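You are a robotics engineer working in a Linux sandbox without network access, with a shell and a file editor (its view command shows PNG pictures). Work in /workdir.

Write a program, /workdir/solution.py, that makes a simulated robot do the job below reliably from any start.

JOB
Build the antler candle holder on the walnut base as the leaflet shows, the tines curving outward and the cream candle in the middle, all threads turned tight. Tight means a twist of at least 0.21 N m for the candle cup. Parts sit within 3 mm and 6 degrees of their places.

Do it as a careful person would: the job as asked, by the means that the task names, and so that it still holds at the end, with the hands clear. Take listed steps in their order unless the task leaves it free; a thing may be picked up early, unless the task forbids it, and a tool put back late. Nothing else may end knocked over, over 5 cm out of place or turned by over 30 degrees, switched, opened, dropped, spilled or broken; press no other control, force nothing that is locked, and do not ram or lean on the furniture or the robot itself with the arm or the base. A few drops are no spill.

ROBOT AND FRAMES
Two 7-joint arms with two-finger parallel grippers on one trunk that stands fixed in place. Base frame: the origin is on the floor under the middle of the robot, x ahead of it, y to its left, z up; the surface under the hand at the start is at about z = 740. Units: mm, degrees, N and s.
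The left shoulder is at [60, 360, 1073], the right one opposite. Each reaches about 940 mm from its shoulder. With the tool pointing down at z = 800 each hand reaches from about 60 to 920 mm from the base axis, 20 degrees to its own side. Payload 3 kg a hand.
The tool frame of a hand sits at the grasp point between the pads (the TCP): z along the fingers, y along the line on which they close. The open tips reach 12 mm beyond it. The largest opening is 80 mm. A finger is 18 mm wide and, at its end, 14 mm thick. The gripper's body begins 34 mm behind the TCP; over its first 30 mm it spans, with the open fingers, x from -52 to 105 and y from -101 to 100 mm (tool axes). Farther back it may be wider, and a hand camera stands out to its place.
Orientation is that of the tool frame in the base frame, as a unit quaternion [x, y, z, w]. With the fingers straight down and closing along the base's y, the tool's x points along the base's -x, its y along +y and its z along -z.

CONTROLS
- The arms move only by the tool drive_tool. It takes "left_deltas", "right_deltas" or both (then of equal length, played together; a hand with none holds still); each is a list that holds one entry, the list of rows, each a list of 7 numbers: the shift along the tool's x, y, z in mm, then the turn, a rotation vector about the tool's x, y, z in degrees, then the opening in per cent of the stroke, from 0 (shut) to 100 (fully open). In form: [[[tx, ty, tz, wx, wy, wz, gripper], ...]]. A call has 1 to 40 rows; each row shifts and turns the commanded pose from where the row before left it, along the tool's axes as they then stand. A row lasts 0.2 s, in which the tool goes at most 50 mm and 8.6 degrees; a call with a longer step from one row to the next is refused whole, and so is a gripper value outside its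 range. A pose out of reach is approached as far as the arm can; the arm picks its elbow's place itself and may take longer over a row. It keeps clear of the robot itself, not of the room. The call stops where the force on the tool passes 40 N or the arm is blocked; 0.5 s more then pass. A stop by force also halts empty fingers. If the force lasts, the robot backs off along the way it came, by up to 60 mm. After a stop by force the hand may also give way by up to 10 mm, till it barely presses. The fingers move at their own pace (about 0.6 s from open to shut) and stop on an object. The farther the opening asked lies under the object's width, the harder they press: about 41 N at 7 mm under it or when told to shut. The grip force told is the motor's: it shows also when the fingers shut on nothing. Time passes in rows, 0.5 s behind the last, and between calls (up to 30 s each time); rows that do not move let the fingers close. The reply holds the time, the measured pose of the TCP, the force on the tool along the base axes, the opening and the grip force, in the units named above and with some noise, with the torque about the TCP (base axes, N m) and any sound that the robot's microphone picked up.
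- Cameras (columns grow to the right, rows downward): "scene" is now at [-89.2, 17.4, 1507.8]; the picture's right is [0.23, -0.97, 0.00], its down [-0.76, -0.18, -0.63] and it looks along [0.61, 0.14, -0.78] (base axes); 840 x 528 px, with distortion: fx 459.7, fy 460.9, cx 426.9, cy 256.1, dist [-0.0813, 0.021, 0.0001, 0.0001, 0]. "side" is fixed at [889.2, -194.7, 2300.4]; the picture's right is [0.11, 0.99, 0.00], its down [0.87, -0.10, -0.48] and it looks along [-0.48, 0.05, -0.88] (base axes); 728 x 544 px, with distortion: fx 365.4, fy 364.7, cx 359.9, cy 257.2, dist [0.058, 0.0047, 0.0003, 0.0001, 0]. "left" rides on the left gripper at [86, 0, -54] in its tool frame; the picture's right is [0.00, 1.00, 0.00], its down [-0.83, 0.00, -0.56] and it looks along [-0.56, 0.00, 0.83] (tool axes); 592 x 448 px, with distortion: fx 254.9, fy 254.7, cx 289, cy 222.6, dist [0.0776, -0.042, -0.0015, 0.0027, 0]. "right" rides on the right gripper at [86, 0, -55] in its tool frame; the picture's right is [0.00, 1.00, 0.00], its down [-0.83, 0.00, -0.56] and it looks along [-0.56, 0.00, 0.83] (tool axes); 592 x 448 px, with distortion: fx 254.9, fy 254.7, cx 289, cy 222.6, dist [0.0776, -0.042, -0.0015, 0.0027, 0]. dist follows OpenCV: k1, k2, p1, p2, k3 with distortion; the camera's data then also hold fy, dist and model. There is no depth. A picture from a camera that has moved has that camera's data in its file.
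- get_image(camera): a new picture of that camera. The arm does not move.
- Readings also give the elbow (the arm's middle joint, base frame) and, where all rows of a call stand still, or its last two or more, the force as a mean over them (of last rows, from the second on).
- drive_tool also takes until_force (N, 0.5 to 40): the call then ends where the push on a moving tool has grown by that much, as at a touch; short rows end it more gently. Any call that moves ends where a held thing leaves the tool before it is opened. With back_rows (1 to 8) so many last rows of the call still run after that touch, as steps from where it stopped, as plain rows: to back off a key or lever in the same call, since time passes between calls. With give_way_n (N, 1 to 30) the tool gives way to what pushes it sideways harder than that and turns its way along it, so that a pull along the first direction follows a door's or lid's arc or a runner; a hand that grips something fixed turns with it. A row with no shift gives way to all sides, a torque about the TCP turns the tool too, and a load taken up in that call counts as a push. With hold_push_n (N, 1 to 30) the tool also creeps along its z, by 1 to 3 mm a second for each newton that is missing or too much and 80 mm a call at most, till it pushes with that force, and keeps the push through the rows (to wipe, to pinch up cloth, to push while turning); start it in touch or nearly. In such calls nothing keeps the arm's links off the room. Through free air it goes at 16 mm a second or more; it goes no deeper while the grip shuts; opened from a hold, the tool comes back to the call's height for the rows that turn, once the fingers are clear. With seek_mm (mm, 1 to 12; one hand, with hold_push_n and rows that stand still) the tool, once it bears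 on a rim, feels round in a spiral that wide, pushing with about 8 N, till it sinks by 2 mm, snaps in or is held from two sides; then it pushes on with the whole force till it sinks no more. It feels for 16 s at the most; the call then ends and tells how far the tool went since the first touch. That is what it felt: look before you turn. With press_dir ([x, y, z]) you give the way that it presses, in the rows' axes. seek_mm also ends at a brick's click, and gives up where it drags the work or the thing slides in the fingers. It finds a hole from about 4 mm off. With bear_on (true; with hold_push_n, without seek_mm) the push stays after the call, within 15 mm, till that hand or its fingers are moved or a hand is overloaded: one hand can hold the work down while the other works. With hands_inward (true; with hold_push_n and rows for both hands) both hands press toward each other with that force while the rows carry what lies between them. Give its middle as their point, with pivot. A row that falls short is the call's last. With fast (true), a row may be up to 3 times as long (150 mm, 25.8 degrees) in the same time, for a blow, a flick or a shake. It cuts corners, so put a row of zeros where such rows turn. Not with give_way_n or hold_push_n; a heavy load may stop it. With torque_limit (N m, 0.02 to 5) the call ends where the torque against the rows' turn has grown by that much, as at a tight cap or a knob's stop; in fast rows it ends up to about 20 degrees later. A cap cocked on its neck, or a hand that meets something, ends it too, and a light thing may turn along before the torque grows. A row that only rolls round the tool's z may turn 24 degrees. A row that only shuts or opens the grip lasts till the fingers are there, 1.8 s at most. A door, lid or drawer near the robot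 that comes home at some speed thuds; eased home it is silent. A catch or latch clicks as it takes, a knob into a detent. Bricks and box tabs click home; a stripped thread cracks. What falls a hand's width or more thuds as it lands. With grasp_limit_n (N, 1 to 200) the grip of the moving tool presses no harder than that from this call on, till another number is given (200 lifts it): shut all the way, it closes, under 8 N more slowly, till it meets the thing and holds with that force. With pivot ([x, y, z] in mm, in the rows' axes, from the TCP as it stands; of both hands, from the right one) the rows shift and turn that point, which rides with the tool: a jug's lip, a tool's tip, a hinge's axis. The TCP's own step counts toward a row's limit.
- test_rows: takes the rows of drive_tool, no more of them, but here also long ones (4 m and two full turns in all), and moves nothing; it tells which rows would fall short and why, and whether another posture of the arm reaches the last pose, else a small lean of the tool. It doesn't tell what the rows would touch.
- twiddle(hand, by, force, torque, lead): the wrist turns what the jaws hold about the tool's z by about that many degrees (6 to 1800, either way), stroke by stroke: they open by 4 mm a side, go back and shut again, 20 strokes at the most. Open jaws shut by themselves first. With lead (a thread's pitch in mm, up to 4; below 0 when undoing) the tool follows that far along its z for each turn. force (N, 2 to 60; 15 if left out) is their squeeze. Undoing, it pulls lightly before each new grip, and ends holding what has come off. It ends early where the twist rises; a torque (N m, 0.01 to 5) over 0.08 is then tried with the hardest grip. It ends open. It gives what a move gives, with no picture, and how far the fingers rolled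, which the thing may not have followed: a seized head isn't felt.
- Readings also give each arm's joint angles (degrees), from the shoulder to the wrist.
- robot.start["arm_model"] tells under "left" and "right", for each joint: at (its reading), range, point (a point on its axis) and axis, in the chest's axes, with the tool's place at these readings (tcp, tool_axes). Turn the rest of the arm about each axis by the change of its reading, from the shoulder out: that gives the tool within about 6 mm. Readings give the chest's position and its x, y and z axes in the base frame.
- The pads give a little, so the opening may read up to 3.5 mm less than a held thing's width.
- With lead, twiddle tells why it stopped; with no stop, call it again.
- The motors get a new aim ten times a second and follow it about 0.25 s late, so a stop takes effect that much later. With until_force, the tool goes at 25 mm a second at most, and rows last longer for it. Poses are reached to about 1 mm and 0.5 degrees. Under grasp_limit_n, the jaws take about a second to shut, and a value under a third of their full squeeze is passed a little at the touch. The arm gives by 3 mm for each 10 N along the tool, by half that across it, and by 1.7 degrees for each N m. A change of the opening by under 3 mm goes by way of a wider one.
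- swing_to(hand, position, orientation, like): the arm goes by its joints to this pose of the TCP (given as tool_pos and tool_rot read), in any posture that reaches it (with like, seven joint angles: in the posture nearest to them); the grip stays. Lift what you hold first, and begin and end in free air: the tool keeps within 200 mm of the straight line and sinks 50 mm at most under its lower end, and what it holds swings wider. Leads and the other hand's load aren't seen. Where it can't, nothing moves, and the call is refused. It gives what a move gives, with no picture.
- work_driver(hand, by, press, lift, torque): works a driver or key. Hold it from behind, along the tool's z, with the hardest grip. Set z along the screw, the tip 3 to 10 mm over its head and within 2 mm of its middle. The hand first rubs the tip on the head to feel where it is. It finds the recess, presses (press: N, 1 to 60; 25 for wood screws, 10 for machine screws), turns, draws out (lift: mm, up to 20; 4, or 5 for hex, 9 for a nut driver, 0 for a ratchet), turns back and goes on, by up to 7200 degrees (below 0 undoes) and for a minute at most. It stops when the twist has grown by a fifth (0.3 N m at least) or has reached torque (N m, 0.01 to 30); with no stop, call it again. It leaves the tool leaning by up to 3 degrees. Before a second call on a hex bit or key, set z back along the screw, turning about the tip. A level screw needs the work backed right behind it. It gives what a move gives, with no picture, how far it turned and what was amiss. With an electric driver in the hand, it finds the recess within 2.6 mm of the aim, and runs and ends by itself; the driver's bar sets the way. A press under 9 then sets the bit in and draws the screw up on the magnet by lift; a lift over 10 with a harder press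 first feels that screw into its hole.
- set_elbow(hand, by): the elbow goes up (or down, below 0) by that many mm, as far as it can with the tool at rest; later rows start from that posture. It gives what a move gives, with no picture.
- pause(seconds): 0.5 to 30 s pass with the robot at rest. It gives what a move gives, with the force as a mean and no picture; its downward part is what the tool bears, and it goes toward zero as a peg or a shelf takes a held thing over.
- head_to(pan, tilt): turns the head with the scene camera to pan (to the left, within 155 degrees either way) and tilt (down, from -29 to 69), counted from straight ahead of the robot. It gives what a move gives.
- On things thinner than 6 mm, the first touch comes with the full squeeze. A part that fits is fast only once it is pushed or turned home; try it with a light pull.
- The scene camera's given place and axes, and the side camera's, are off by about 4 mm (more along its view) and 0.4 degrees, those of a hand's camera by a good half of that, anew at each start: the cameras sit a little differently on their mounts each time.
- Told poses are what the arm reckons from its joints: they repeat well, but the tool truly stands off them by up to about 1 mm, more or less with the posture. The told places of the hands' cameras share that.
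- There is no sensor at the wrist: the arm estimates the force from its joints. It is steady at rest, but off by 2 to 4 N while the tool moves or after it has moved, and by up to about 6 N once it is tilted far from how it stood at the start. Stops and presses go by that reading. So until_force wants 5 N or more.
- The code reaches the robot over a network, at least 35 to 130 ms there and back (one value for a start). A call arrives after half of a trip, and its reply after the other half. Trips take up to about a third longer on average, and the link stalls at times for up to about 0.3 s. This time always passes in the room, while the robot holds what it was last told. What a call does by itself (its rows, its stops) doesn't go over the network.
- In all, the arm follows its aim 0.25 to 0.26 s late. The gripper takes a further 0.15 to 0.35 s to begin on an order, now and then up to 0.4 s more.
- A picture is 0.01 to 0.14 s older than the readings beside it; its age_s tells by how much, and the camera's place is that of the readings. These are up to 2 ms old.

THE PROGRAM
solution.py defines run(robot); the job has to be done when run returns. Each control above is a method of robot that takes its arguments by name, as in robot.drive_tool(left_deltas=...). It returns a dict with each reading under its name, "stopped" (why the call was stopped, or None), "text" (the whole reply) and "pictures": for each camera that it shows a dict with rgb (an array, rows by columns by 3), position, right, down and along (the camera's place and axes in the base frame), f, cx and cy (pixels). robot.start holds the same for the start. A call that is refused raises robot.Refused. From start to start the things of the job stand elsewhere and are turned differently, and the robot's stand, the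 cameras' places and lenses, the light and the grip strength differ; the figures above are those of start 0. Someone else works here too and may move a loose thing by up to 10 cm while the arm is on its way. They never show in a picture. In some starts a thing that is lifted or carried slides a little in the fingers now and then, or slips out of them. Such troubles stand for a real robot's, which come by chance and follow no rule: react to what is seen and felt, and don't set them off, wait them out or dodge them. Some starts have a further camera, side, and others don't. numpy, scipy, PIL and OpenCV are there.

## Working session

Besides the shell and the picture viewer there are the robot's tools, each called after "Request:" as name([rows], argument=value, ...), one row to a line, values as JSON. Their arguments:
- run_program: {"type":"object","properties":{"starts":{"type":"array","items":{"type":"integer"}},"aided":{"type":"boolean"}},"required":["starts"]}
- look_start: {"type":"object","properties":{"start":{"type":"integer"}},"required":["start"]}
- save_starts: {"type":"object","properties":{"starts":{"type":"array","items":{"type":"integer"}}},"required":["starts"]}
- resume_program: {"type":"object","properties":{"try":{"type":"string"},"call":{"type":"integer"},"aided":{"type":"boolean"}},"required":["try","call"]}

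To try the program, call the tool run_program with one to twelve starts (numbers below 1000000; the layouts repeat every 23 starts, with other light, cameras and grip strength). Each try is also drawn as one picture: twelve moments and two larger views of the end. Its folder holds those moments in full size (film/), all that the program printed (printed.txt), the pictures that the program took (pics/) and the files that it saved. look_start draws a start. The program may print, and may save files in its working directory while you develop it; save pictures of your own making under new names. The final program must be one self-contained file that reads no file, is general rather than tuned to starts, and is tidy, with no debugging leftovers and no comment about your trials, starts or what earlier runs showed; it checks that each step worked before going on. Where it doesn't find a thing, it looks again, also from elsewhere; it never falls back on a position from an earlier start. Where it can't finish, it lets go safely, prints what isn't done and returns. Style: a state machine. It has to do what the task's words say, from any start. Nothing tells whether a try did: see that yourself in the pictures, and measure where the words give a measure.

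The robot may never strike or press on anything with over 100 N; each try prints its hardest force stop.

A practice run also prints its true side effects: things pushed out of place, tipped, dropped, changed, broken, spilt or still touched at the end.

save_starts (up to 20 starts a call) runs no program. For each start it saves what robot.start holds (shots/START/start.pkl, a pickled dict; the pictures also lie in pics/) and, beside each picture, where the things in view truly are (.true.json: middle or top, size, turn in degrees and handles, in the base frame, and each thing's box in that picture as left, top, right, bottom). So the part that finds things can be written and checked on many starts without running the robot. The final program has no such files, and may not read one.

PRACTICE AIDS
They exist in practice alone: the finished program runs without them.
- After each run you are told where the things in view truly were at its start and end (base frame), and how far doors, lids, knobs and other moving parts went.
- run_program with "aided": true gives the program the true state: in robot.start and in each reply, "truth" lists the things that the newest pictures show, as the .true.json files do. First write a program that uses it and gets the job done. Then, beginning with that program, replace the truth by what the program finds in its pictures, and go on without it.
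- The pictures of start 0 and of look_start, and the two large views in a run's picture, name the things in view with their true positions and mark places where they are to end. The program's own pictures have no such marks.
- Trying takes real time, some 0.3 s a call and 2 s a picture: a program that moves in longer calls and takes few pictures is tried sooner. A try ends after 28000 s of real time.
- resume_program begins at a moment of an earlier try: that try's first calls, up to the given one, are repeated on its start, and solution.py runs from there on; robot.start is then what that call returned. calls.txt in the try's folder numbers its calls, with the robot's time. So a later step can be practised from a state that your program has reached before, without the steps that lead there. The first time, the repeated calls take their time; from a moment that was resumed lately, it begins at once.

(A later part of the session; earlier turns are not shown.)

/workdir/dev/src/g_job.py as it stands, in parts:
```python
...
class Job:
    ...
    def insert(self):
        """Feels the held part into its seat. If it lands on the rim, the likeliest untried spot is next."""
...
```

Request:
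run_program(starts=[153,154,155,156,157,158,159,160,161,162,163,164])

```text
start 153: the program ran to its end; ended at 1501 s after 824 calls; force stops 0; side effects: none; picture: runs/028_start153/film.png
truly, at the start (base frame, mm): walnut base middle [499.0, 158.0, 797.0], turned 2.0 degrees; knobbly antler crown middle [708.0, 3.0, 753.0], turned 59.0 degrees; antler sleeve middle [498.0, 35.0, 757.0], turned -112.0 degrees; drip pan middle [471.0, -181.0, 745.0], turned 90.0 degrees; candle middle [669.0, 370.0, 783.0], turned 90.0 degrees; antler sleeve middle [711.0, -163.0, 757.0], turned 62.0 degrees; drip pan middle [616.0, -29.0, 745.0], turned 112.0 degrees; candle middle [599.0, 370.0, 783.0], turned 90.0 degrees; antler sleeve middle [488.0, -35.0, 757.0], turned -9.0 degrees; drip pan middle [901.0, -147.0, 745.0], turned 72.0 degrees; candle middle [874.0, 407.0, 778.0], turned -146.0 degrees; antler tine middle [441.0, 283.0, 746.0], turned -136.0 degrees; antler tine middle [579.0, 494.0, 746.0], turned 74.0 degrees; antler tine middle [752.0, 255.0, 746.0], turned 158.0 degrees; antler tine middle [777.0, 470.0, 746.0], turned 61.0 degrees; candle cup middle [698.0, 160.0, 756.0], turned 27.0 degrees
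truly, at the end (base frame, mm): walnut base middle [498.0, 157.0, 797.0], turned 1.0 degrees; knobbly antler crown middle [498.0, 157.0, 793.0], turned -43.0 degrees; antler sleeve middle [598.0, 157.0, 797.0], turned 39.0 degrees; drip pan middle [397.0, 155.0, 819.0], turned -1.0 degrees; candle middle [397.0, 155.0, 870.0], turned 1.0 degrees; antler sleeve middle [497.0, 157.0, 823.0], turned 153.0 degrees; drip pan middle [598.0, 158.0, 819.0], turned 21.0 degrees; candle middle [497.0, 156.0, 896.0], turned 3.0 degrees; antler sleeve middle [398.0, 155.0, 797.0], turned -89.0 degrees; drip pan middle [498.0, 157.0, 845.0], turned 46.0 degrees; candle middle [597.0, 157.0, 870.0], turned 171.0 degrees; antler tine middle [446.0, 195.0, 809.0], turned 2.0 degrees; antler tine middle [547.0, 196.0, 809.0], turned 1.0 degrees; antler tine middle [448.0, 118.0, 809.0], turned 180.0 degrees; antler tine middle [548.0, 118.0, 809.0], turned -177.0 degrees; candle cup middle [398.0, 156.0, 833.0], turned -122.0 degrees
MOUNT: the sleeve slipped out of the fingers
MOUNT: the pan slipped out of the fingers
All done.

start 154: the program ran to its end; ended at 1394 s after 731 calls; force stops 0; side effects: none; picture: runs/028_start154/film.png
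truly, at the start (base frame, mm): walnut base middle [609.0, 105.0, 797.0], turned -91.0 degrees; knobbly antler crown middle [806.0, -190.0, 753.0], turned -48.0 degrees; antler sleeve middle [442.0, -33.0, 757.0], turned -101.0 degrees; drip pan middle [446.0, 52.0, 745.0], turned 132.0 degrees; candle middle [589.0, 419.0, 783.0], turned 86.0 degrees; antler sleeve middle [752.0, -62.0, 757.0], turned 68.0 degrees; drip pan middle [494.0, -213.0, 745.0], turned -173.0 degrees; candle middle [519.0, 424.0, 783.0], turned 86.0 degrees; antler sleeve middle [652.0, -88.0, 757.0], turned -144.0 degrees; drip pan middle [669.0, -197.0, 745.0], turned 35.0 degrees; candle middle [659.0, 415.0, 783.0], turned 86.0 degrees; antler tine middle [445.0, 199.0, 746.0], turned 76.0 degrees; antler tine middle [567.0, 297.0, 746.0], turned -98.0 degrees; antler tine middle [719.0, 406.0, 746.0], turned 147.0 degrees; antler tine middle [755.0, 196.0, 746.0], turned 141.0 degrees; candle cup middle [701.0, 176.0, 756.0], turned -4.0 degrees
truly, at the end (base frame, mm): walnut base middle [609.0, 105.0, 797.0], turned -92.0 degrees; knobbly antler crown middle [609.0, 105.0, 793.0], turned -42.0 degrees; antler sleeve middle [613.0, 204.0, 797.0], turned -44.0 degrees; drip pan middle [613.0, 205.0, 819.0], turned 131.0 degrees; candle middle [612.0, 205.0, 870.0], turned -111.0 degrees; antler sleeve middle [609.0, 105.0, 823.0], turned -144.0 degrees; drip pan middle [605.0, 5.0, 819.0], turned -177.0 degrees; candle middle [609.0, 105.0, 896.0], turned -107.0 degrees; antler sleeve middle [605.0, 4.0, 797.0], turned -98.0 degrees; drip pan middle [609.0, 105.0, 845.0], turned 36.0 degrees; candle middle [604.0, 5.0, 870.0], turned -93.0 degrees; antler tine middle [645.0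, 54.0, 809.0], turned -91.0 degrees; antler tine middle [568.0, 56.0, 809.0], turned 87.0 degrees; antler tine middle [572.0, 156.0, 809.0], turned 88.0 degrees; antler tine middle [649.0, 154.0, 809.0], turned -93.0 degrees; candle cup middle [605.0, 5.0, 833.0], turned -25.0 degrees
PICK: the cup is not where it was
PICK: the tine slipped out of the fingers
HAND_OVER: the tine slipped out of the fingers
All done.

start 155: the program ran to its end; ended at 1448 s after 831 calls; force stops 0; side effects: none; picture: runs/028_start155/film.png
truly, at the start (base frame, mm): walnut base middle [597.0, 196.0, 797.0], turned -174.0 degrees; knobbly antler crown middle [782.0, -61.0, 753.0], turned 106.0 degrees; antler sleeve middle [822.0, -153.0, 757.0], turned 13.0 degrees; drip pan middle [647.0, -14.0, 745.0], turned -6.0 degrees; candle middle [719.0, 420.0, 783.0], turned 90.0 degrees; antler sleeve middle [900.0, -115.0, 757.0], turned -62.0 degrees; drip pan middle [630.0, 78.0, 745.0], turned 49.0 degrees; candle middle [649.0, 420.0, 783.0], turned 90.0 degrees; antler sleeve middle [678.0, -127.0, 757.0], turned -128.0 degrees; drip pan middle [778.0, 76.0, 745.0], turned -54.0 degrees; candle middle [789.0, 420.0, 783.0], turned 90.0 degrees; antler tine middle [408.0, 397.0, 746.0], turned 52.0 degrees; antler tine middle [525.0, 515.0, 746.0], turned -119.0 degrees; antler tine middle [793.0, 560.0, 746.0], turned 138.0 degrees; antler tine middle [906.0, 455.0, 746.0], turned 122.0 degrees; candle cup middle [605.0, 339.0, 756.0], turned 31.0 degrees
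truly, at the end (base frame, mm): walnut base middle [597.0, 196.0, 797.0], turned -175.0 degrees; knobbly antler crown middle [597.0, 195.0, 793.0], turned -172.0 degrees; antler sleeve middle [697.0, 205.0, 797.0], turned 163.0 degrees; drip pan middle [498.0, 186.0, 819.0], turned -95.0 degrees; candle middle [497.0, 186.0, 870.0], turned 9.0 degrees; antler sleeve middle [597.0, 195.0, 823.0], turned 178.0 degrees; drip pan middle [696.0, 205.0, 819.0], turned 82.0 degrees; candle middle [597.0, 195.0, 896.0], turned 1.0 degrees; antler sleeve middle [497.0, 186.0, 797.0], turned -91.0 degrees; drip pan middle [597.0, 196.0, 845.0], turned -130.0 degrees; candle middle [697.0, 205.0, 870.0], turned 11.0 degrees; antler tine middle [551.0, 152.0, 809.0], turned -173.0 degrees; antler tine middle [651.0, 162.0, 809.0], turned -173.0 degrees; antler tine middle [543.0, 229.0, 809.0], turned 7.0 degrees; antler tine middle [643.0, 239.0, 809.0], turned 5.0 degrees; candle cup middle [597.0, 196.0, 859.0], turned -108.0 degrees
INSERT: the tine does not find its seat
All done.

start 156: the program ran to its end; ended at 1299 s after 726 calls; force stops 0; side effects: none; picture: runs/028_start156/film.png
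truly, at the start (base frame, mm): walnut base middle [507.0, 102.0, 797.0], turned -177.0 degrees; knobbly antler crown middle [530.0, -210.0, 753.0], turned -159.0 degrees; antler sleeve middle [525.0, 4.0, 757.0], turned -83.0 degrees; drip pan middle [621.0, -163.0, 745.0], turned -117.0 degrees; candle middle [669.0, 370.0, 783.0], turned 90.0 degrees; antler sleeve middle [697.0, 19.0, 757.0], turned 12.0 degrees; drip pan middle [802.0, -208.0, 745.0], turned 178.0 degrees; candle middle [448.0, 372.0, 778.0], turned -171.0 degrees; antler sleeve middle [879.0, -152.0, 757.0], turned -146.0 degrees; drip pan middle [740.0, -107.0, 745.0], turned 69.0 degrees; candle middle [821.0, 369.0, 778.0], turned -26.0 degrees; antler tine middle [594.0, 518.0, 746.0], turned -74.0 degrees; antler tine middle [488.0, 248.0, 746.0], turned -5.0 degrees; antler tine middle [743.0, 482.0, 746.0], turned 63.0 degrees; antler tine middle [920.0, 450.0, 746.0], turned -160.0 degrees; candle cup middle [731.0, 224.0, 756.0], turned -131.0 degrees
truly, at the end (base frame, mm): walnut base middle [506.0, 102.0, 797.0], turned -178.0 degrees; knobbly antler crown middle [506.0, 101.0, 793.0], turned 111.0 degrees; antler sleeve middle [406.0, 99.0, 797.0], turned -22.0 degrees; drip pan middle [406.0, 98.0, 819.0], turned -53.0 degrees; candle middle [406.0, 99.0, 870.0], turned 2.0 degrees; antler sleeve middle [606.0, 104.0, 797.0], turned -106.0 degrees; drip pan middle [506.0, 101.0, 845.0], turned -102.0 degrees; candle middle [506.0, 102.0, 896.0], turned 100.0 degrees; antler sleeve middle [506.0, 101.0, 823.0], turned 8.0 degrees; drip pan middle [606.0, 104.0, 819.0], turned -19.0 degrees; candle middle [606.0, 105.0, 870.0], turned -110.0 degrees; antler tine middle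 [556.0, 141.0, 809.0], turned 2.0 degrees; antler tine middle [458.0, 61.0, 809.0], turned -177.0 degrees; antler tine middle [558.0, 64.0, 809.0], turned -177.0 degrees; antler tine middle [455.0, 139.0, 809.0], turned 3.0 degrees; candle cup middle [606.0, 104.0, 833.0], turned 122.0 degrees
All done.

start 157: the program ran to its end; ended at 2116 s after 1027 calls; force stops 0; side effects: none; picture: runs/028_start157/film.png
truly, at the start (base frame, mm): walnut base middle [592.0, 357.0, 797.0], turned -91.0 degrees; knobbly antler crown middle [761.0, 23.0, 753.0], turned -42.0 degrees; antler sleeve middle [379.0, 78.0, 757.0], turned -80.0 degrees; drip pan middle [559.0, 1.0, 745.0], turned 171.0 degrees; candle middle [681.0, 556.0, 783.0], turned 91.0 degrees; antler sleeve middle [511.0, 132.0, 757.0], turned 163.0 degrees; drip pan middle [618.0, 141.0, 745.0], turned 27.0 degrees; candle middle [611.0, 554.0, 783.0], turned 91.0 degrees; antler sleeve middle [844.0, 59.0, 757.0], turned -147.0 degrees; drip pan middle [756.0, 267.0, 745.0], turned -32.0 degrees; candle middle [751.0, 557.0, 783.0], turned 91.0 degrees; antler tine middle [467.0, 464.0, 746.0], turned 126.0 degrees; antler tine middle [371.0, 617.0, 746.0], turned 74.0 degrees; antler tine middle [803.0, 616.0, 746.0], turned -15.0 degrees; antler tine middle [774.0, 718.0, 746.0], turned -142.0 degrees; candle cup middle [767.0, 445.0, 756.0], turned -70.0 degrees
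truly, at the end (base frame, mm): walnut base middle [592.0, 356.0, 797.0], turned -92.0 degrees; knobbly antler crown middle [592.0, 356.0, 793.0], turned 107.0 degrees; antler sleeve middle [594.0, 455.0, 797.0], turned 145.0 degrees; drip pan middle [589.0, 255.0, 819.0], turned 14.0 degrees; candle middle [595.0, 455.0, 870.0], turned 85.0 degrees; antler sleeve middle [589.0, 255.0, 797.0], turned -53.0 degrees; drip pan middle [592.0, 355.0, 845.0], turned 147.0 degrees; candle middle [591.0, 356.0, 896.0], turned -33.0 degrees; antler sleeve middle [592.0, 355.0, 823.0], turned 154.0 degrees; drip pan middle [595.0, 455.0, 819.0], turned -36.0 degrees; candle middle [590.0, 256.0, 870.0], turned 96.0 degrees; antler tine middle [551.0, 306.0, 809.0], turned 90.0 degrees; antler tine middle [629.0, 305.0, 809.0], turned -92.0 degrees; antler tine middle [554.0, 407.0, 809.0], turned 88.0 degrees; antler tine middle [632.0, 404.0, 809.0], turned -93.0 degrees; candle cup middle [595.0, 456.0, 833.0], turned -128.0 degrees
PICK: the sleeve is not where it was
SET_DOWN: the tine slipped out of the fingers
SEEK: no red candle is to be had
PICK: the cream candle slipped out of the fingers
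All done.

start 158: the program ran to its end; ended at 1496 s after 846 calls; force stops 0; side effects: none; picture: runs/028_start158/film.png
truly, at the start (base frame, mm): walnut base middle [631.0, 164.0, 797.0], turned -4.0 degrees; knobbly antler crown middle [633.0, -141.0, 753.0], turned -164.0 degrees; antler sleeve middle [705.0, -93.0, 757.0], turned 48.0 degrees; drip pan middle [489.0, -11.0, 745.0], turned 22.0 degrees; candle middle [608.0, 401.0, 783.0], turned 106.0 degrees; antler sleeve middle [774.0, -73.0, 757.0], turned -170.0 degrees; drip pan middle [625.0, -28.0, 745.0], turned 152.0 degrees; candle middle [691.0, 267.0, 778.0], turned 124.0 degrees; antler sleeve middle [764.0, -146.0, 757.0], turned -26.0 degrees; drip pan middle [421.0, -116.0, 745.0], turned -139.0 degrees; candle middle [675.0, 420.0, 783.0], turned 106.0 degrees; antler tine middle [467.0, 322.0, 750.0], turned -92.0 degrees; antler tine middle [512.0, 281.0, 746.0], turned 72.0 degrees; antler tine middle [712.0, 518.0, 754.0], turned -94.0 degrees; antler tine middle [828.0, 465.0, 746.0], turned 140.0 degrees; candle cup middle [704.0, -21.0, 756.0], turned 169.0 degrees
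truly, at the end (base frame, mm): walnut base middle [629.0, 164.0, 797.0], turned -5.0 degrees; knobbly antler crown middle [629.0, 163.0, 793.0], turned -125.0 degrees; antler sleeve middle [728.0, 155.0, 797.0], turned -101.0 degrees; drip pan middle [529.0, 172.0, 819.0], turned 133.0 degrees; candle middle [729.0, 155.0, 870.0], turned 19.0 degrees; antler sleeve middle [530.0, 172.0, 797.0], turned 143.0 degrees; drip pan middle [729.0, 156.0, 819.0], turned 59.0 degrees; candle middle [629.0, 164.0, 896.0], turned 169.0 degrees; antler sleeve middle [629.0, 164.0, 823.0], turned -163.0 degrees; drip pan middle [629.0, 163.0, 845.0], turned 130.0 degrees; candle middle [529.0, 172.0, 870.0], turned -140.0 degrees; antler tine middle [676.0, 121.0, 809.0], turned 175.0 degrees; antler tine middle [582.0, 206.0, 809.0], turned -4.0 degrees; antler tine middle [576.0, 129.0, 809.0], turned 176.0 degrees; antler tine middle [682.0, 198.0, 809.0], turned -4.0 degrees; candle cup middle [729.0, 155.0, 833.0], turned 54.0 degrees
PICK: the sleeve slipped out of the fingers
PICK: the sleeve is not where it was
All done.

start 159: the program ran to its end; ended at 1929 s after 755 calls; force stops 0; side effects: none; picture: runs/028_start159/film.png
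truly, at the start (base frame, mm): walnut base middle [662.0, 238.0, 797.0], turned -111.0 degrees; knobbly antler crown middle [880.0, -58.0, 753.0], turned -176.0 degrees; antler sleeve middle [639.0, -18.0, 757.0], turned 145.0 degrees; drip pan middle [563.0, -1.0, 745.0], turned -139.0 degrees; candle middle [661.0, 448.0, 783.0], turned 91.0 degrees; antler sleeve middle [481.0, 33.0, 757.0], turned 96.0 degrees; drip pan middle [343.0, -16.0, 745.0], turned 48.0 degrees; candle middle [591.0, 447.0, 783.0], turned 91.0 degrees; antler sleeve middle [809.0, 7.0, 757.0], turned -101.0 degrees; drip pan middle [469.0, 193.0, 745.0], turned 47.0 degrees; candle middle [620.0, 601.0, 778.0], turned 123.0 degrees; antler tine middle [382.0, 365.0, 746.0], turned 142.0 degrees; antler tine middle [360.0, 490.0, 746.0], turned -113.0 degrees; antler tine middle [735.0, 653.0, 746.0], turned 95.0 degrees; antler tine middle [898.0, 568.0, 746.0], turned -34.0 degrees; candle cup middle [824.0, 531.0, 756.0], turned 1.0 degrees
truly, at the end (base frame, mm): walnut base middle [663.0, 237.0, 797.0], turned -112.0 degrees; knobbly antler crown middle [662.0, 237.0, 793.0], turned 85.0 degrees; antler sleeve middle [626.0, 144.0, 797.0], turned 100.0 degrees; drip pan middle [626.0, 144.0, 819.0], turned -46.0 degrees; candle middle [661.0, 448.0, 783.0], turned 91.0 degrees; antler sleeve middle [699.0, 329.0, 797.0], turned -151.0 degrees; drip pan middle [663.0, 237.0, 845.0], turned -67.0 degrees; candle middle [591.0, 447.0, 783.0], turned 91.0 degrees; antler sleeve middle [663.0, 237.0, 823.0], turned -138.0 degrees; drip pan middle [700.0, 330.0, 819.0], turned -161.0 degrees; candle middle [620.0, 601.0, 778.0], turned 123.0 degrees; antler tine middle [680.0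, 177.0, 809.0], turned -110.0 degrees; antler tine middle [608.0, 205.0, 809.0], turned 68.0 degrees; antler tine middle [735.0, 653.0, 746.0], turned 95.0 degrees; antler tine middle [898.0, 568.0, 746.0], turned -34.0 degrees; candle cup middle [699.0, 330.0, 833.0], turned 53.0 degrees
MOUNT: the pan slipped out of the fingers
SEEK: an arm fell short of its goal
SEEK: an arm fell short of its goal
PICK: the tine is not where it was
Not done: tine, tine, red candle, red candle, cream candle

start 160: the program ran to its end; ended at 1250 s after 679 calls; force stops 0; side effects: none; picture: runs/028_start160/film.png
truly, at the start (base frame, mm): walnut base middle [612.0, 192.0, 797.0], turned -93.0 degrees; knobbly antler crown middle [815.0, -141.0, 753.0], turned -123.0 degrees; antler sleeve middle [551.0, -81.0, 757.0], turned -71.0 degrees; drip pan middle [637.0, -147.0, 745.0], turned -120.0 degrees; candle middle [660.0, 433.0, 783.0], turned 93.0 degrees; antler sleeve middle [661.0, -68.0, 757.0], turned -22.0 degrees; drip pan middle [452.0, 212.0, 745.0], turned 28.0 degrees; candle middle [590.0, 429.0, 783.0], turned 93.0 degrees; antler sleeve middle [441.0, 40.0, 757.0], turned 172.0 degrees; drip pan middle [420.0, -161.0, 745.0], turned -179.0 degrees; candle middle [730.0, 437.0, 783.0], turned 93.0 degrees; antler tine middle [515.0, 443.0, 746.0], turned 119.0 degrees; antler tine middle [382.0, 388.0, 746.0], turned 160.0 degrees; antler tine middle [775.0, 211.0, 746.0], turned -65.0 degrees; antler tine middle [857.0, 503.0, 746.0], turned 38.0 degrees; candle cup middle [726.0, 352.0, 756.0], turned -79.0 degrees
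truly, at the end (base frame, mm): walnut base middle [613.0, 193.0, 797.0], turned -94.0 degrees; knobbly antler crown middle [613.0, 193.0, 793.0], turned -112.0 degrees; antler sleeve middle [606.0, 94.0, 797.0], turned 132.0 degrees; drip pan middle [606.0, 93.0, 819.0], turned 150.0 degrees; candle middle [619.0, 293.0, 870.0], turned -86.0 degrees; antler sleeve middle [619.0, 292.0, 797.0], turned -179.0 degrees; drip pan middle [619.0, 292.0, 819.0], turned 98.0 degrees; candle middle [613.0, 193.0, 896.0], turned 70.0 degrees; antler sleeve middle [613.0, 193.0, 823.0], turned -160.0 degrees; drip pan middle [612.0, 193.0, 845.0], turned -17.0 degrees; candle middle [606.0, 93.0, 870.0], turned -95.0 degrees; antler tine middle [655.0, 241.0, 809.0], turned -93.0 degrees; antler tine middle [570.0, 145.0, 809.0], turned 87.0 degrees; antler tine middle [648.0, 141.0, 809.0], turned -91.0 degrees; antler tine middle [577.0, 245.0, 809.0], turned 86.0 degrees; candle cup middle [613.0, 193.0, 859.0], turned 17.0 degrees
PICK: the tine is not where it was
All done.

start 161: the program ran to its end; ended at 1221 s after 674 calls; force stops 0; side effects: none; picture: runs/028_start161/film.png
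truly, at the start (base frame, mm): walnut base middle [624.0, 117.0, 797.0], turned -90.0 degrees; knobbly antler crown middle [744.0, -186.0, 753.0], turned 103.0 degrees; antler sleeve middle [761.0, 120.0, 757.0], turned -1.0 degrees; drip pan middle [540.0, -114.0, 745.0], turned -68.0 degrees; candle middle [669.0, 370.0, 783.0], turned 90.0 degrees; antler sleeve middle [866.0, -157.0, 757.0], turned 159.0 degrees; drip pan middle [353.0, -5.0, 745.0], turned 91.0 degrees; candle middle [599.0, 370.0, 783.0], turned 90.0 degrees; antler sleeve middle [543.0, -212.0, 757.0], turned -150.0 degrees; drip pan middle [498.0, 72.0, 745.0], turned 77.0 degrees; candle middle [923.0, 381.0, 778.0], turned 170.0 degrees; antler tine middle [486.0, 199.0, 746.0], turned -89.0 degrees; antler tine middle [519.0, 495.0, 746.0], turned -129.0 degrees; antler tine middle [746.0, 249.0, 746.0], turned -127.0 degrees; antler tine middle [803.0, 291.0, 746.0], turned -142.0 degrees; candle cup middle [393.0, 188.0, 756.0], turned -50.0 degrees
truly, at the end (base frame, mm): walnut base middle [624.0, 117.0, 797.0], turned -90.0 degrees; knobbly antler crown middle [624.0, 118.0, 793.0], turned -24.0 degrees; antler sleeve middle [625.0, 217.0, 797.0], turned 1.0 degrees; drip pan middle [624.0, 17.0, 819.0], turned -69.0 degrees; candle middle [623.0, 18.0, 870.0], turned 91.0 degrees; antler sleeve middle [624.0, 117.0, 823.0], turned -99.0 degrees; drip pan middle [624.0, 117.0, 845.0], turned 72.0 degrees; candle middle [624.0, 117.0, 896.0], turned 84.0 degrees; antler sleeve middle [623.0, 17.0, 797.0], turned 58.0 degrees; drip pan middle [625.0, 217.0, 819.0], turned 59.0 degrees; candle middle [625.0, 217.0, 870.0], turned 95.0 degrees; antler tine middle [662.0, 68.0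, 809.0], turned -90.0 degrees; antler tine middle [663.0, 167.0, 809.0], turned -90.0 degrees; antler tine middle [584.0, 68.0, 809.0], turned 90.0 degrees; antler tine middle [585.0, 167.0, 809.0], turned 90.0 degrees; candle cup middle [624.0, 117.0, 859.0], turned -88.0 degrees
All done.

start 162: the program ran to its end; ended at 1417 s after 782 calls; force stops 0; side effects: none; picture: runs/028_start162/film.png
truly, at the start (base frame, mm): walnut base middle [611.0, 105.0, 797.0], turned -90.0 degrees; knobbly antler crown middle [664.0, -183.0, 753.0], turned -119.0 degrees; antler sleeve middle [701.0, -32.0, 757.0], turned 78.0 degrees; drip pan middle [474.0, 181.0, 745.0], turned 73.0 degrees; candle middle [679.0, 383.0, 783.0], turned 85.0 degrees; antler sleeve middle [755.0, -4.0, 757.0], turned 69.0 degrees; drip pan middle [450.0, -149.0, 745.0], turned 24.0 degrees; candle middle [609.0, 389.0, 783.0], turned 85.0 degrees; antler sleeve middle [716.0, 58.0, 757.0], turned 129.0 degrees; drip pan middle [906.0, -179.0, 745.0], turned 23.0 degrees; candle middle [748.0, 377.0, 783.0], turned 85.0 degrees; antler tine middle [607.0, 319.0, 746.0], turned 66.0 degrees; antler tine middle [389.0, 232.0, 746.0], turned 175.0 degrees; antler tine middle [712.0, 465.0, 793.0], turned -180.0 degrees; antler tine middle [811.0, 490.0, 746.0], turned 35.0 degrees; candle cup middle [391.0, 319.0, 756.0], turned -137.0 degrees
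truly, at the end (base frame, mm): walnut base middle [610.0, 106.0, 797.0], turned -90.0 degrees; knobbly antler crown middle [610.0, 106.0, 793.0], turned -77.0 degrees; antler sleeve middle [609.0, 5.0, 797.0], turned 76.0 degrees; drip pan middle [609.0, 6.0, 819.0], turned 57.0 degrees; candle middle [611.0, 205.0, 870.0], turned 91.0 degrees; antler sleeve middle [611.0, 205.0, 797.0], turned 43.0 degrees; drip pan middle [611.0, 206.0, 819.0], turned 31.0 degrees; candle middle [610.0, 105.0, 896.0], turned 89.0 degrees; antler sleeve middle [610.0, 105.0, 823.0], turned 80.0 degrees; drip pan middle [610.0, 105.0, 845.0], turned -166.0 degrees; candle middle [610.0, 6.0, 870.0], turned 89.0 degrees; antler tine middle [571.0, 156.0, 809.0], turned 90.0 degrees; antler tine middle [571.0, 55.0, 809.0], turned 92.0 degrees; antler tine middle [648.0, 56.0, 809.0], turned -88.0 degrees; antler tine middle [649.0, 156.0, 809.0], turned -89.0 degrees; candle cup middle [610.0, 106.0, 859.0], turned -92.0 degrees
PICK: the sleeve slipped out of the fingers
MOUNT: the pan slipped out of the fingers
NUDGE: the fingers met something on the way to the tine
PICK: the tine is not where it was
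All done.

start 163: the program ran to its end; ended at 1412 s after 806 calls; force stops 0; side effects: none; picture: runs/028_start163/film.png
truly, at the start (base frame, mm): walnut base middle [472.0, 85.0, 797.0], turned -75.0 degrees; knobbly antler crown middle [703.0, -63.0, 753.0], turned 75.0 degrees; antler sleeve middle [507.0, -140.0, 757.0], turned -100.0 degrees; drip pan middle [761.0, -182.0, 745.0], turned -132.0 degrees; candle middle [669.0, 370.0, 783.0], turned 90.0 degrees; antler sleeve middle [617.0, 134.0, 757.0], turned 98.0 degrees; drip pan middle [495.0, -221.0, 745.0], turned -22.0 degrees; candle middle [599.0, 370.0, 783.0], turned 90.0 degrees; antler sleeve middle [721.0, 73.0, 757.0], turned -72.0 degrees; drip pan middle [617.0, -35.0, 745.0], turned -75.0 degrees; candle middle [739.0, 370.0, 783.0], turned 90.0 degrees; antler tine middle [474.0, 284.0, 746.0], turned 85.0 degrees; antler tine middle [478.0, 485.0, 746.0], turned 98.0 degrees; antler tine middle [777.0, 245.0, 746.0], turned 52.0 degrees; antler tine middle [645.0, 273.0, 746.0], turned -151.0 degrees; candle cup middle [834.0, 375.0, 756.0], turned -137.0 degrees
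truly, at the end (base frame, mm): walnut base middle [471.0, 86.0, 797.0], turned -76.0 degrees; knobbly antler crown middle [471.0, 86.0, 793.0], turned -135.0 degrees; antler sleeve middle [495.0, -12.0, 797.0], turned 120.0 degrees; drip pan middle [472.0, 86.0, 845.0], turned -119.0 degrees; candle middle [447.0, 183.0, 870.0], turned 101.0 degrees; antler sleeve middle [447.0, 182.0, 797.0], turned 83.0 degrees; drip pan middle [447.0, 182.0, 819.0], turned 177.0 degrees; candle middle [471.0, 86.0, 896.0], turned 108.0 degrees; antler sleeve middle [471.0, 85.0, 823.0], turned 118.0 degrees; drip pan middle [495.0, -11.0, 819.0], turned -77.0 degrees; candle middle [495.0, -11.0, 870.0], turned 102.0 degrees; antler tine middle [496.0, 144.0, 809.0], turned -74.0 degrees; antler tine middle [421.0, 125.0, 809.0], turned 104.0 degrees; antler tine middle [521.0, 42.0, 809.0], turned -100.0 degrees; antler tine middle [445.0, 28.0, 809.0], turned 103.0 degrees; candle cup middle [447.0, 183.0, 833.0], turned -110.0 degrees
PICK: the cup slipped out of the fingers
INSERT: the tine does not find its seat
All done.

start 164: the program ran to its end; ended at 1230 s after 683 calls; force stops 0; side effects: none; picture: runs/028_start164/film.png
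truly, at the start (base frame, mm): walnut base middle [624.0, 117.0, 797.0], turned -90.0 degrees; knobbly antler crown middle [633.0, -181.0, 753.0], turned -26.0 degrees; antler sleeve middle [512.0, 17.0, 757.0], turned -47.0 degrees; drip pan middle [488.0, -91.0, 745.0], turned -134.0 degrees; candle middle [616.0, 334.0, 783.0], turned 90.0 degrees; antler sleeve middle [746.0, -24.0, 757.0], turned -48.0 degrees; drip pan middle [800.0, -136.0, 745.0], turned -104.0 degrees; candle middle [546.0, 334.0, 783.0], turned 90.0 degrees; antler sleeve middle [717.0, -209.0, 757.0], turned -113.0 degrees; drip pan middle [698.0, -102.0, 745.0], turned 168.0 degrees; candle middle [741.0, 277.0, 778.0], turned -160.0 degrees; antler tine middle [459.0, 477.0, 746.0], turned -101.0 degrees; antler tine middle [530.0, 243.0, 746.0], turned -144.0 degrees; antler tine middle [864.0, 429.0, 746.0], turned -51.0 degrees; antler tine middle [726.0, 498.0, 746.0], turned -11.0 degrees; candle cup middle [765.0, 119.0, 756.0], turned -73.0 degrees
truly, at the end (base frame, mm): walnut base middle [621.0, 118.0, 797.0], turned -90.0 degrees; knobbly antler crown middle [621.0, 118.0, 793.0], turned 76.0 degrees; antler sleeve middle [621.0, 19.0, 797.0], turned -109.0 degrees; drip pan middle [621.0, 18.0, 819.0], turned 43.0 degrees; candle middle [621.0, 18.0, 870.0], turned 56.0 degrees; antler sleeve middle [621.0, 218.0, 797.0], turned 158.0 degrees; drip pan middle [621.0, 117.0, 845.0], turned 30.0 degrees; candle middle [621.0, 118.0, 896.0], turned 73.0 degrees; antler sleeve middle [621.0, 118.0, 823.0], turned -39.0 degrees; drip pan middle [620.0, 218.0, 819.0], turned 109.0 degrees; candle middle [622.0, 218.0, 870.0], turned -164.0 degrees; antler tine middle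 [582.0, 168.0, 809.0], turned 89.0 degrees; antler tine middle [582.0, 68.0, 809.0], turned 88.0 degrees; antler tine middle [659.0, 168.0, 809.0], turned -89.0 degrees; antler tine middle [660.0, 68.0, 809.0], turned -90.0 degrees; candle cup middle [621.0, 18.0, 833.0], turned -105.0 degrees
PICK: the jaws did not shut on the cup
All done.
```

```bash
cd /workdir; ls runs/028_start163 runs/028_start163/film; ls runs/028_start163/pics/*.png | wc -l; sed -n 1,5p runs/028_start163/calls.txt | cut -c1-200; tail -3 runs/028_start163/calls.txt | cut -c1-200
```

```text
runs/028_start163:
calls.txt
film
film.png
pics
printed.txt
solution.py

runs/028_start163/film:
00_0s.png
01_64s.png
02_101s.png
03_158s.png
04_220s.png
05_340s.png
06_470s.png
07_679s.png
08_797s.png
09_983s.png
10_1154s.png
11_1412s.png
120
1 0.1 s get_image
2 3.0 s drive_tool
3 3.1 s get_image
4 3.2 s get_image
5 5.6 s drive_tool
804 1409.2 s drive_tool
805 1409.2 s get_image
806 1411.7 s swing_to
```

View /workdir/runs/028_start163/film.png

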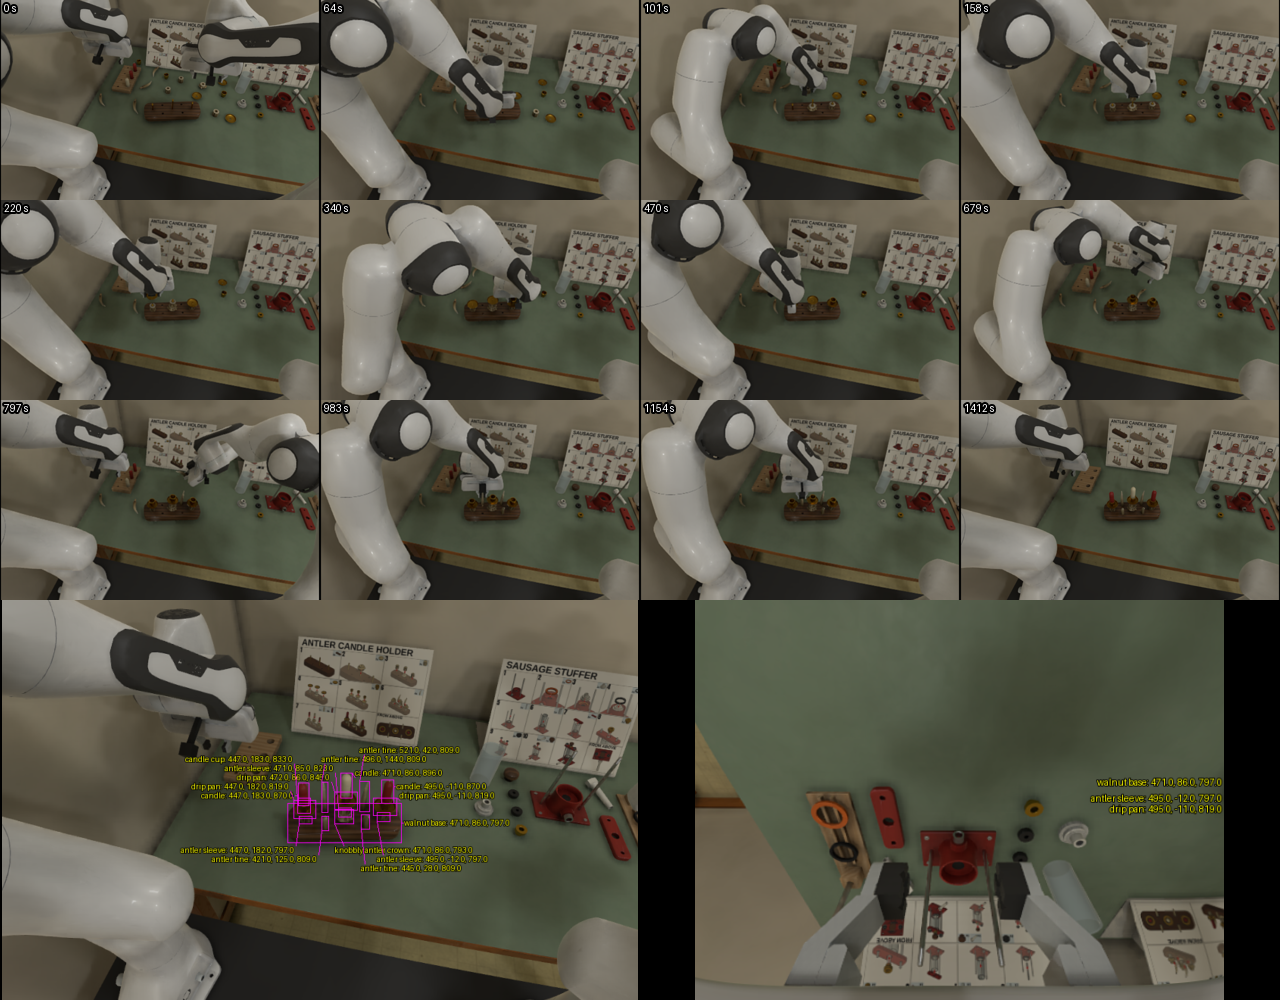

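```bash
cd /workdir/dev; cat > w7.py <<'E'
import sys,glob,os,cv2,numpy as np
f='/workdir/runs/'+sys.argv[1];a,b=float(sys.argv[2]),float(sys.argv[3])
C=[l.split() for l in open(f+'/calls.txt') if 'get_image' in l]
P=sorted([p for p in glob.glob(f+'/pics/*.png') if '/000_' not in p],key=lambda f:int(os.path.basename(f).split('_')[0]))
print(len(C),len(P),os.path.basename(P[0]),os.path.basename(P[-1]))
ims=[]
for c,p in zip(C[::-1],P[::-1]):
    if a<=float(c[1])<=b:
        im=cv2.resize(cv2.imread(p),(296,224));cv2.putText(im,'%s c%s %ss'%(os.path.basename(p)[:5],c[0],c[1]),(3,14),0,.5,(0,255,255),1);ims.insert(0,im)
n=5;ims+=[ims[0]*0]*(-len(ims)%n);cv2.imwrite('/workdir/v/a.png',np.vstack([np.hstack(ims[i:i+n]) for i in range(0,len(ims),n)]))
E
python w7.py 028_start163 670 1300
```

```text
116 116 001_left.png 867_left.png
```

View /workdir/v/a.png

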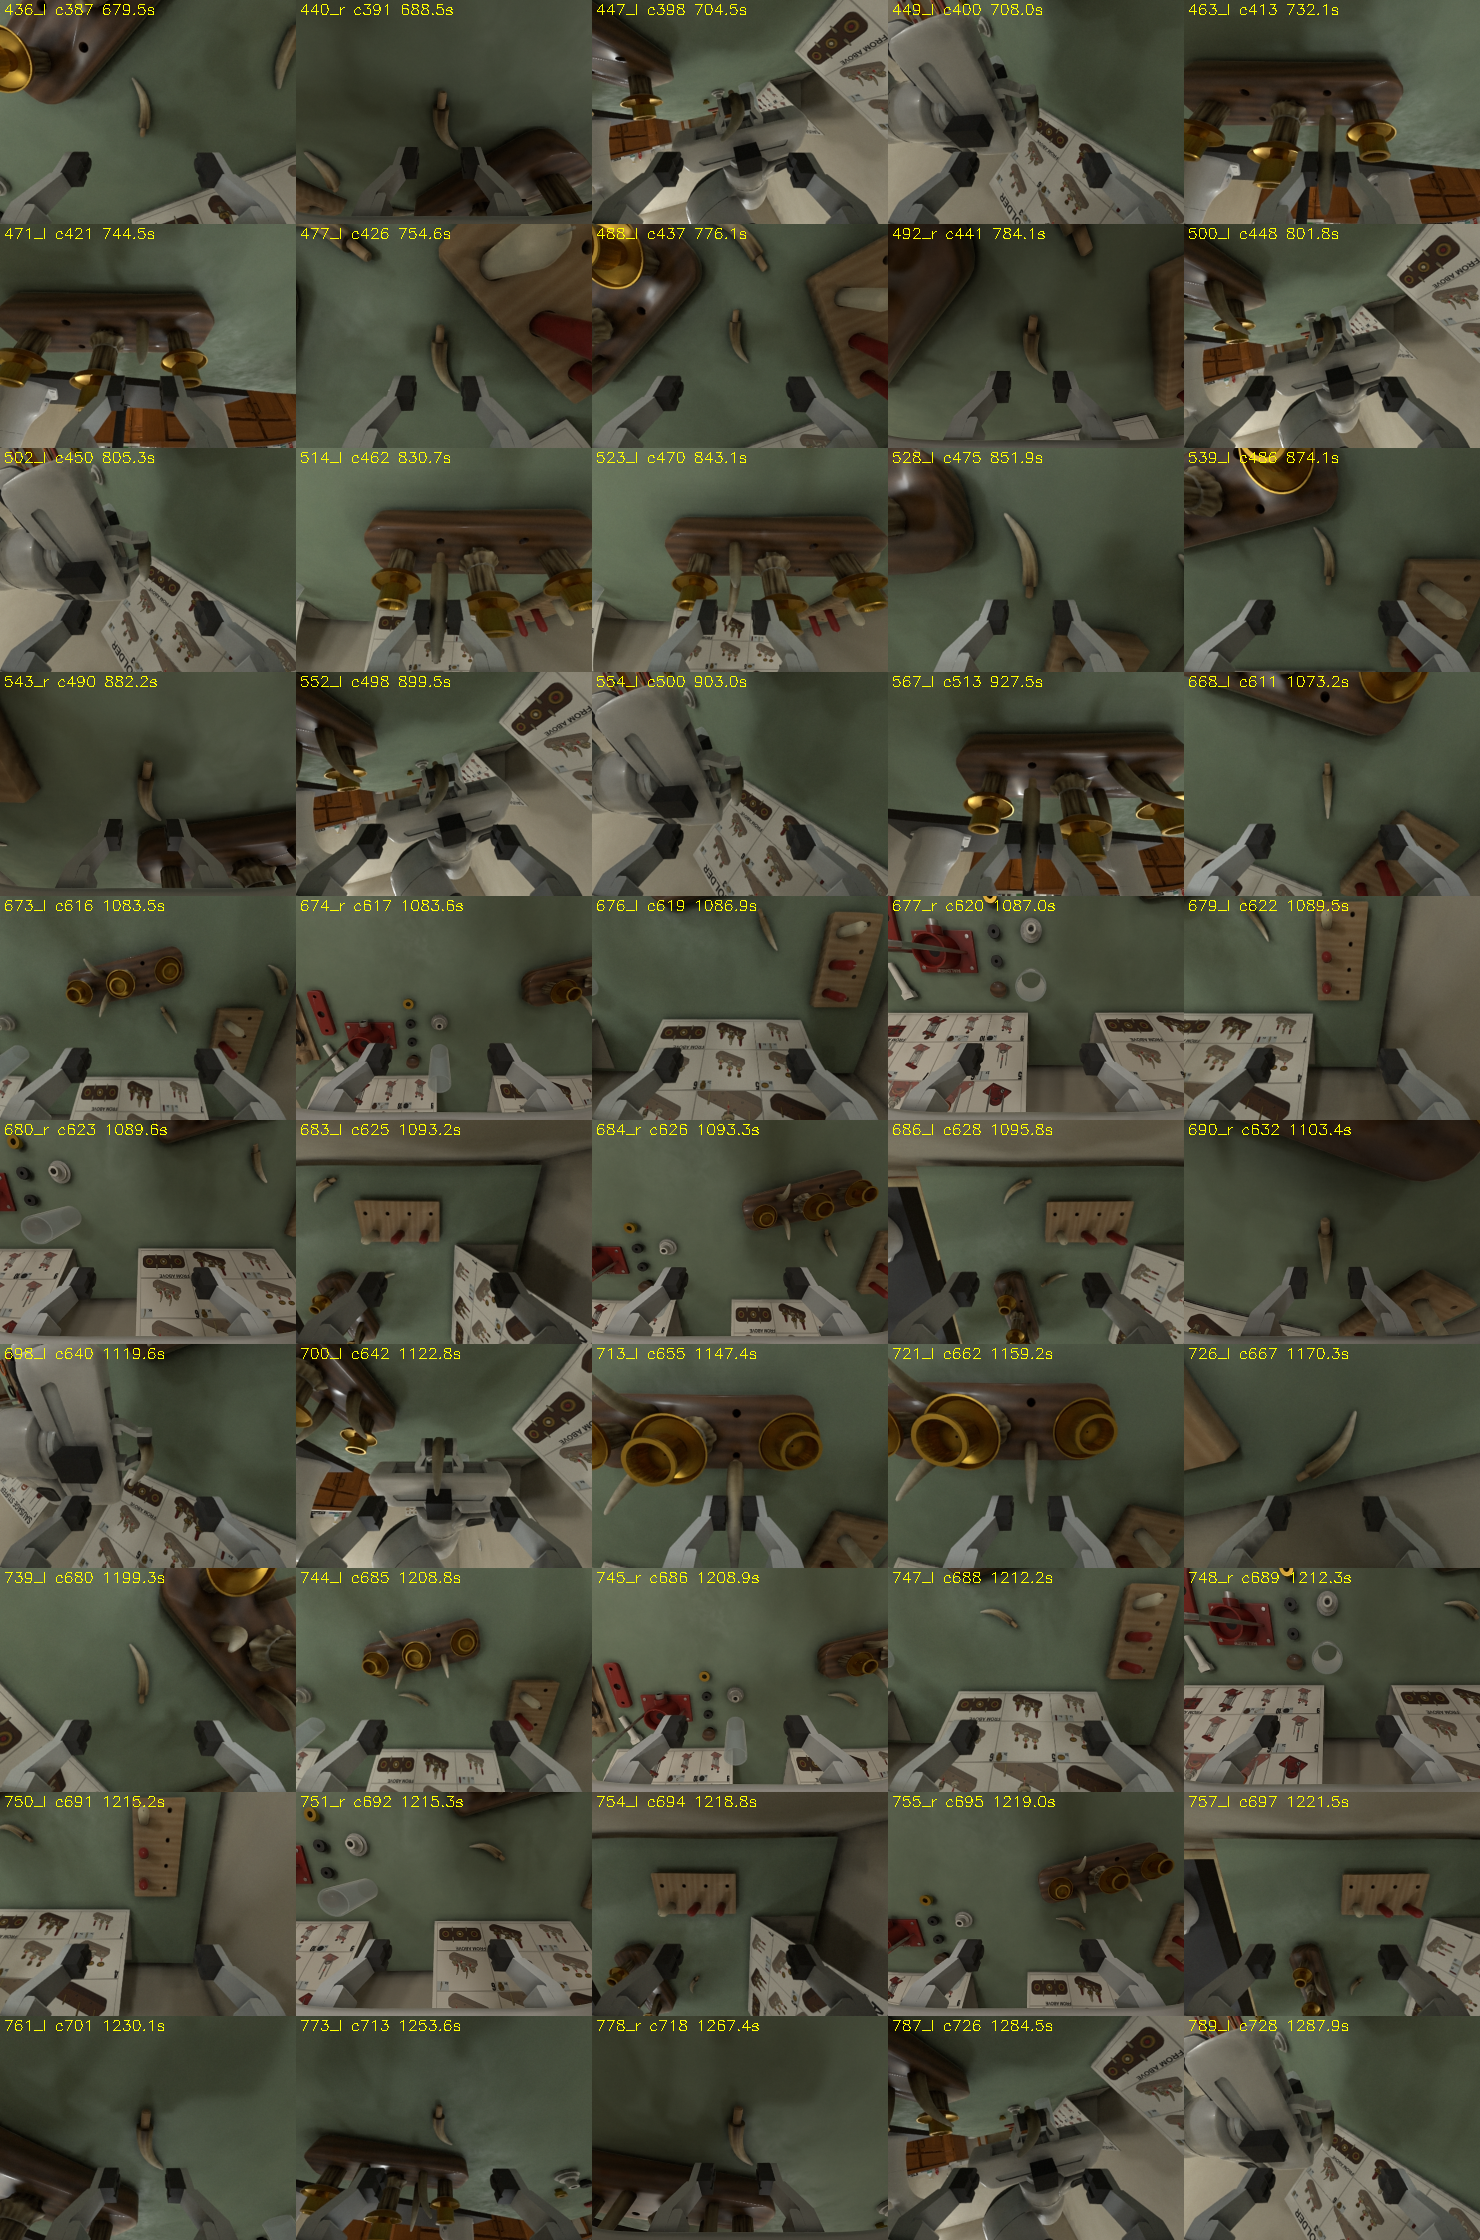

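```bash
cd /workdir/dev; sed -i 's/(296,224)/(W,W*448\/\/592)/; s/^n=5;/n=1480\/\/W;/; s/^ims=\[\]/ims=[];W=int(sys.argv[4]) if len(sys.argv)>4 else 296/' w7.py; python w7.py 028_start163 1218.9 1345 490; sed -n 697,745p ../runs/028_start163/calls.txt | tr '\n' ';'; for n in 761_left 773_left 778_right; do cat ../runs/028_start163/pics/$n.json | tr -d ' \n' | cut -c1-250; echo; done
```

```text
116 116 001_left.png 867_left.png
697 1221.5 s get_image;698 1225.5 s swing_to;699 1226.9 s drive_tool;700 1230.0 s swing_to;701 1230.1 s get_image;702 1232.4 s drive_tool;703 1234.8 s drive_tool;704 1236.0 s drive_tool;705 1237.6 s drive_tool;706 1239.6 s swing_to;707 1241.2 s drive_tool;708 1247.5 s drive_tool;709 1248.7 s drive_tool;710 1250.3 s drive_tool;711 1251.9 s drive_tool;712 1253.5 s drive_tool;713 1253.6 s get_image;714 1259.3 s swing_to;715 1260.7 s drive_tool;716 1265.3 s swing_to;717 1267.3 s drive_tool;718 1267.4 s get_image;719 1268.9 s drive_tool;720 1271.2 s drive_tool;721 1272.7 s drive_tool;722 1274.2 s drive_tool;723 1278.3 s swing_to;724 1279.9 s drive_tool;725 1284.4 s swing_to;726 1284.5 s get_image;727 1287.8 s swing_to;728 1287.9 s get_image;729 1290.3 s drive_tool;730 1291.7 s drive_tool;731 1294.1 s drive_tool;732 1295.3 s drive_tool;733 1296.5 s drive_tool;734 1298.1 s drive_tool;735 1301.2 s swing_to;736 1302.8 s drive_tool;737 1305.5 s drive_tool;738 1309.2 s swing_to;739 1311.0 s drive_tool;740 1311.1 s get_image;741 1313.0 s drive_tool;742 1314.0 s drive_tool;743 1318.1 s drive_tool;744 1319.5 s drive_tool;745 1320.7 s drive_tool;{"position":[672.6,140.8,863.7],"right":[0.8282,-0.5605,-0.0041],"down":[-0.4609,-0.685,0.5644],"along":[-0.3191,-0.4654,-0.8256],"f":254.9,"cx":289.0,"cy":222.6,"fy":254.7,"dist":[0.0776,-0.042,-0.0015,0.0027,0],"model":"radial","age_s":0.024}

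{"position":[727.1,132.9,900.2],"right":[0.4996,-0.8662,0.002],"down":[-0.6208,-0.3564,0.6982],"along":[-0.6041,-0.3502,-0.7159],"f":254.9,"cx":289.0,"cy":222.6,"fy":254.7,"dist":[0.0776,-0.042,-0.0015,0.0027,0],"model":"radial","age_s":0.025}

{"position":[683.7,111.6,862.1],"right":[0.5167,-0.8562,-0.0006],"down":[-0.7072,-0.4272,0.5634],"along":[-0.4827,-0.2907,-0.8262],"f":254.9,"cx":289.0,"cy":222.6,"fy":254.7,"dist":[0.0776,-0.042,-0.0015,0.0027,0],"model":"radial","age_s":0.042}
```

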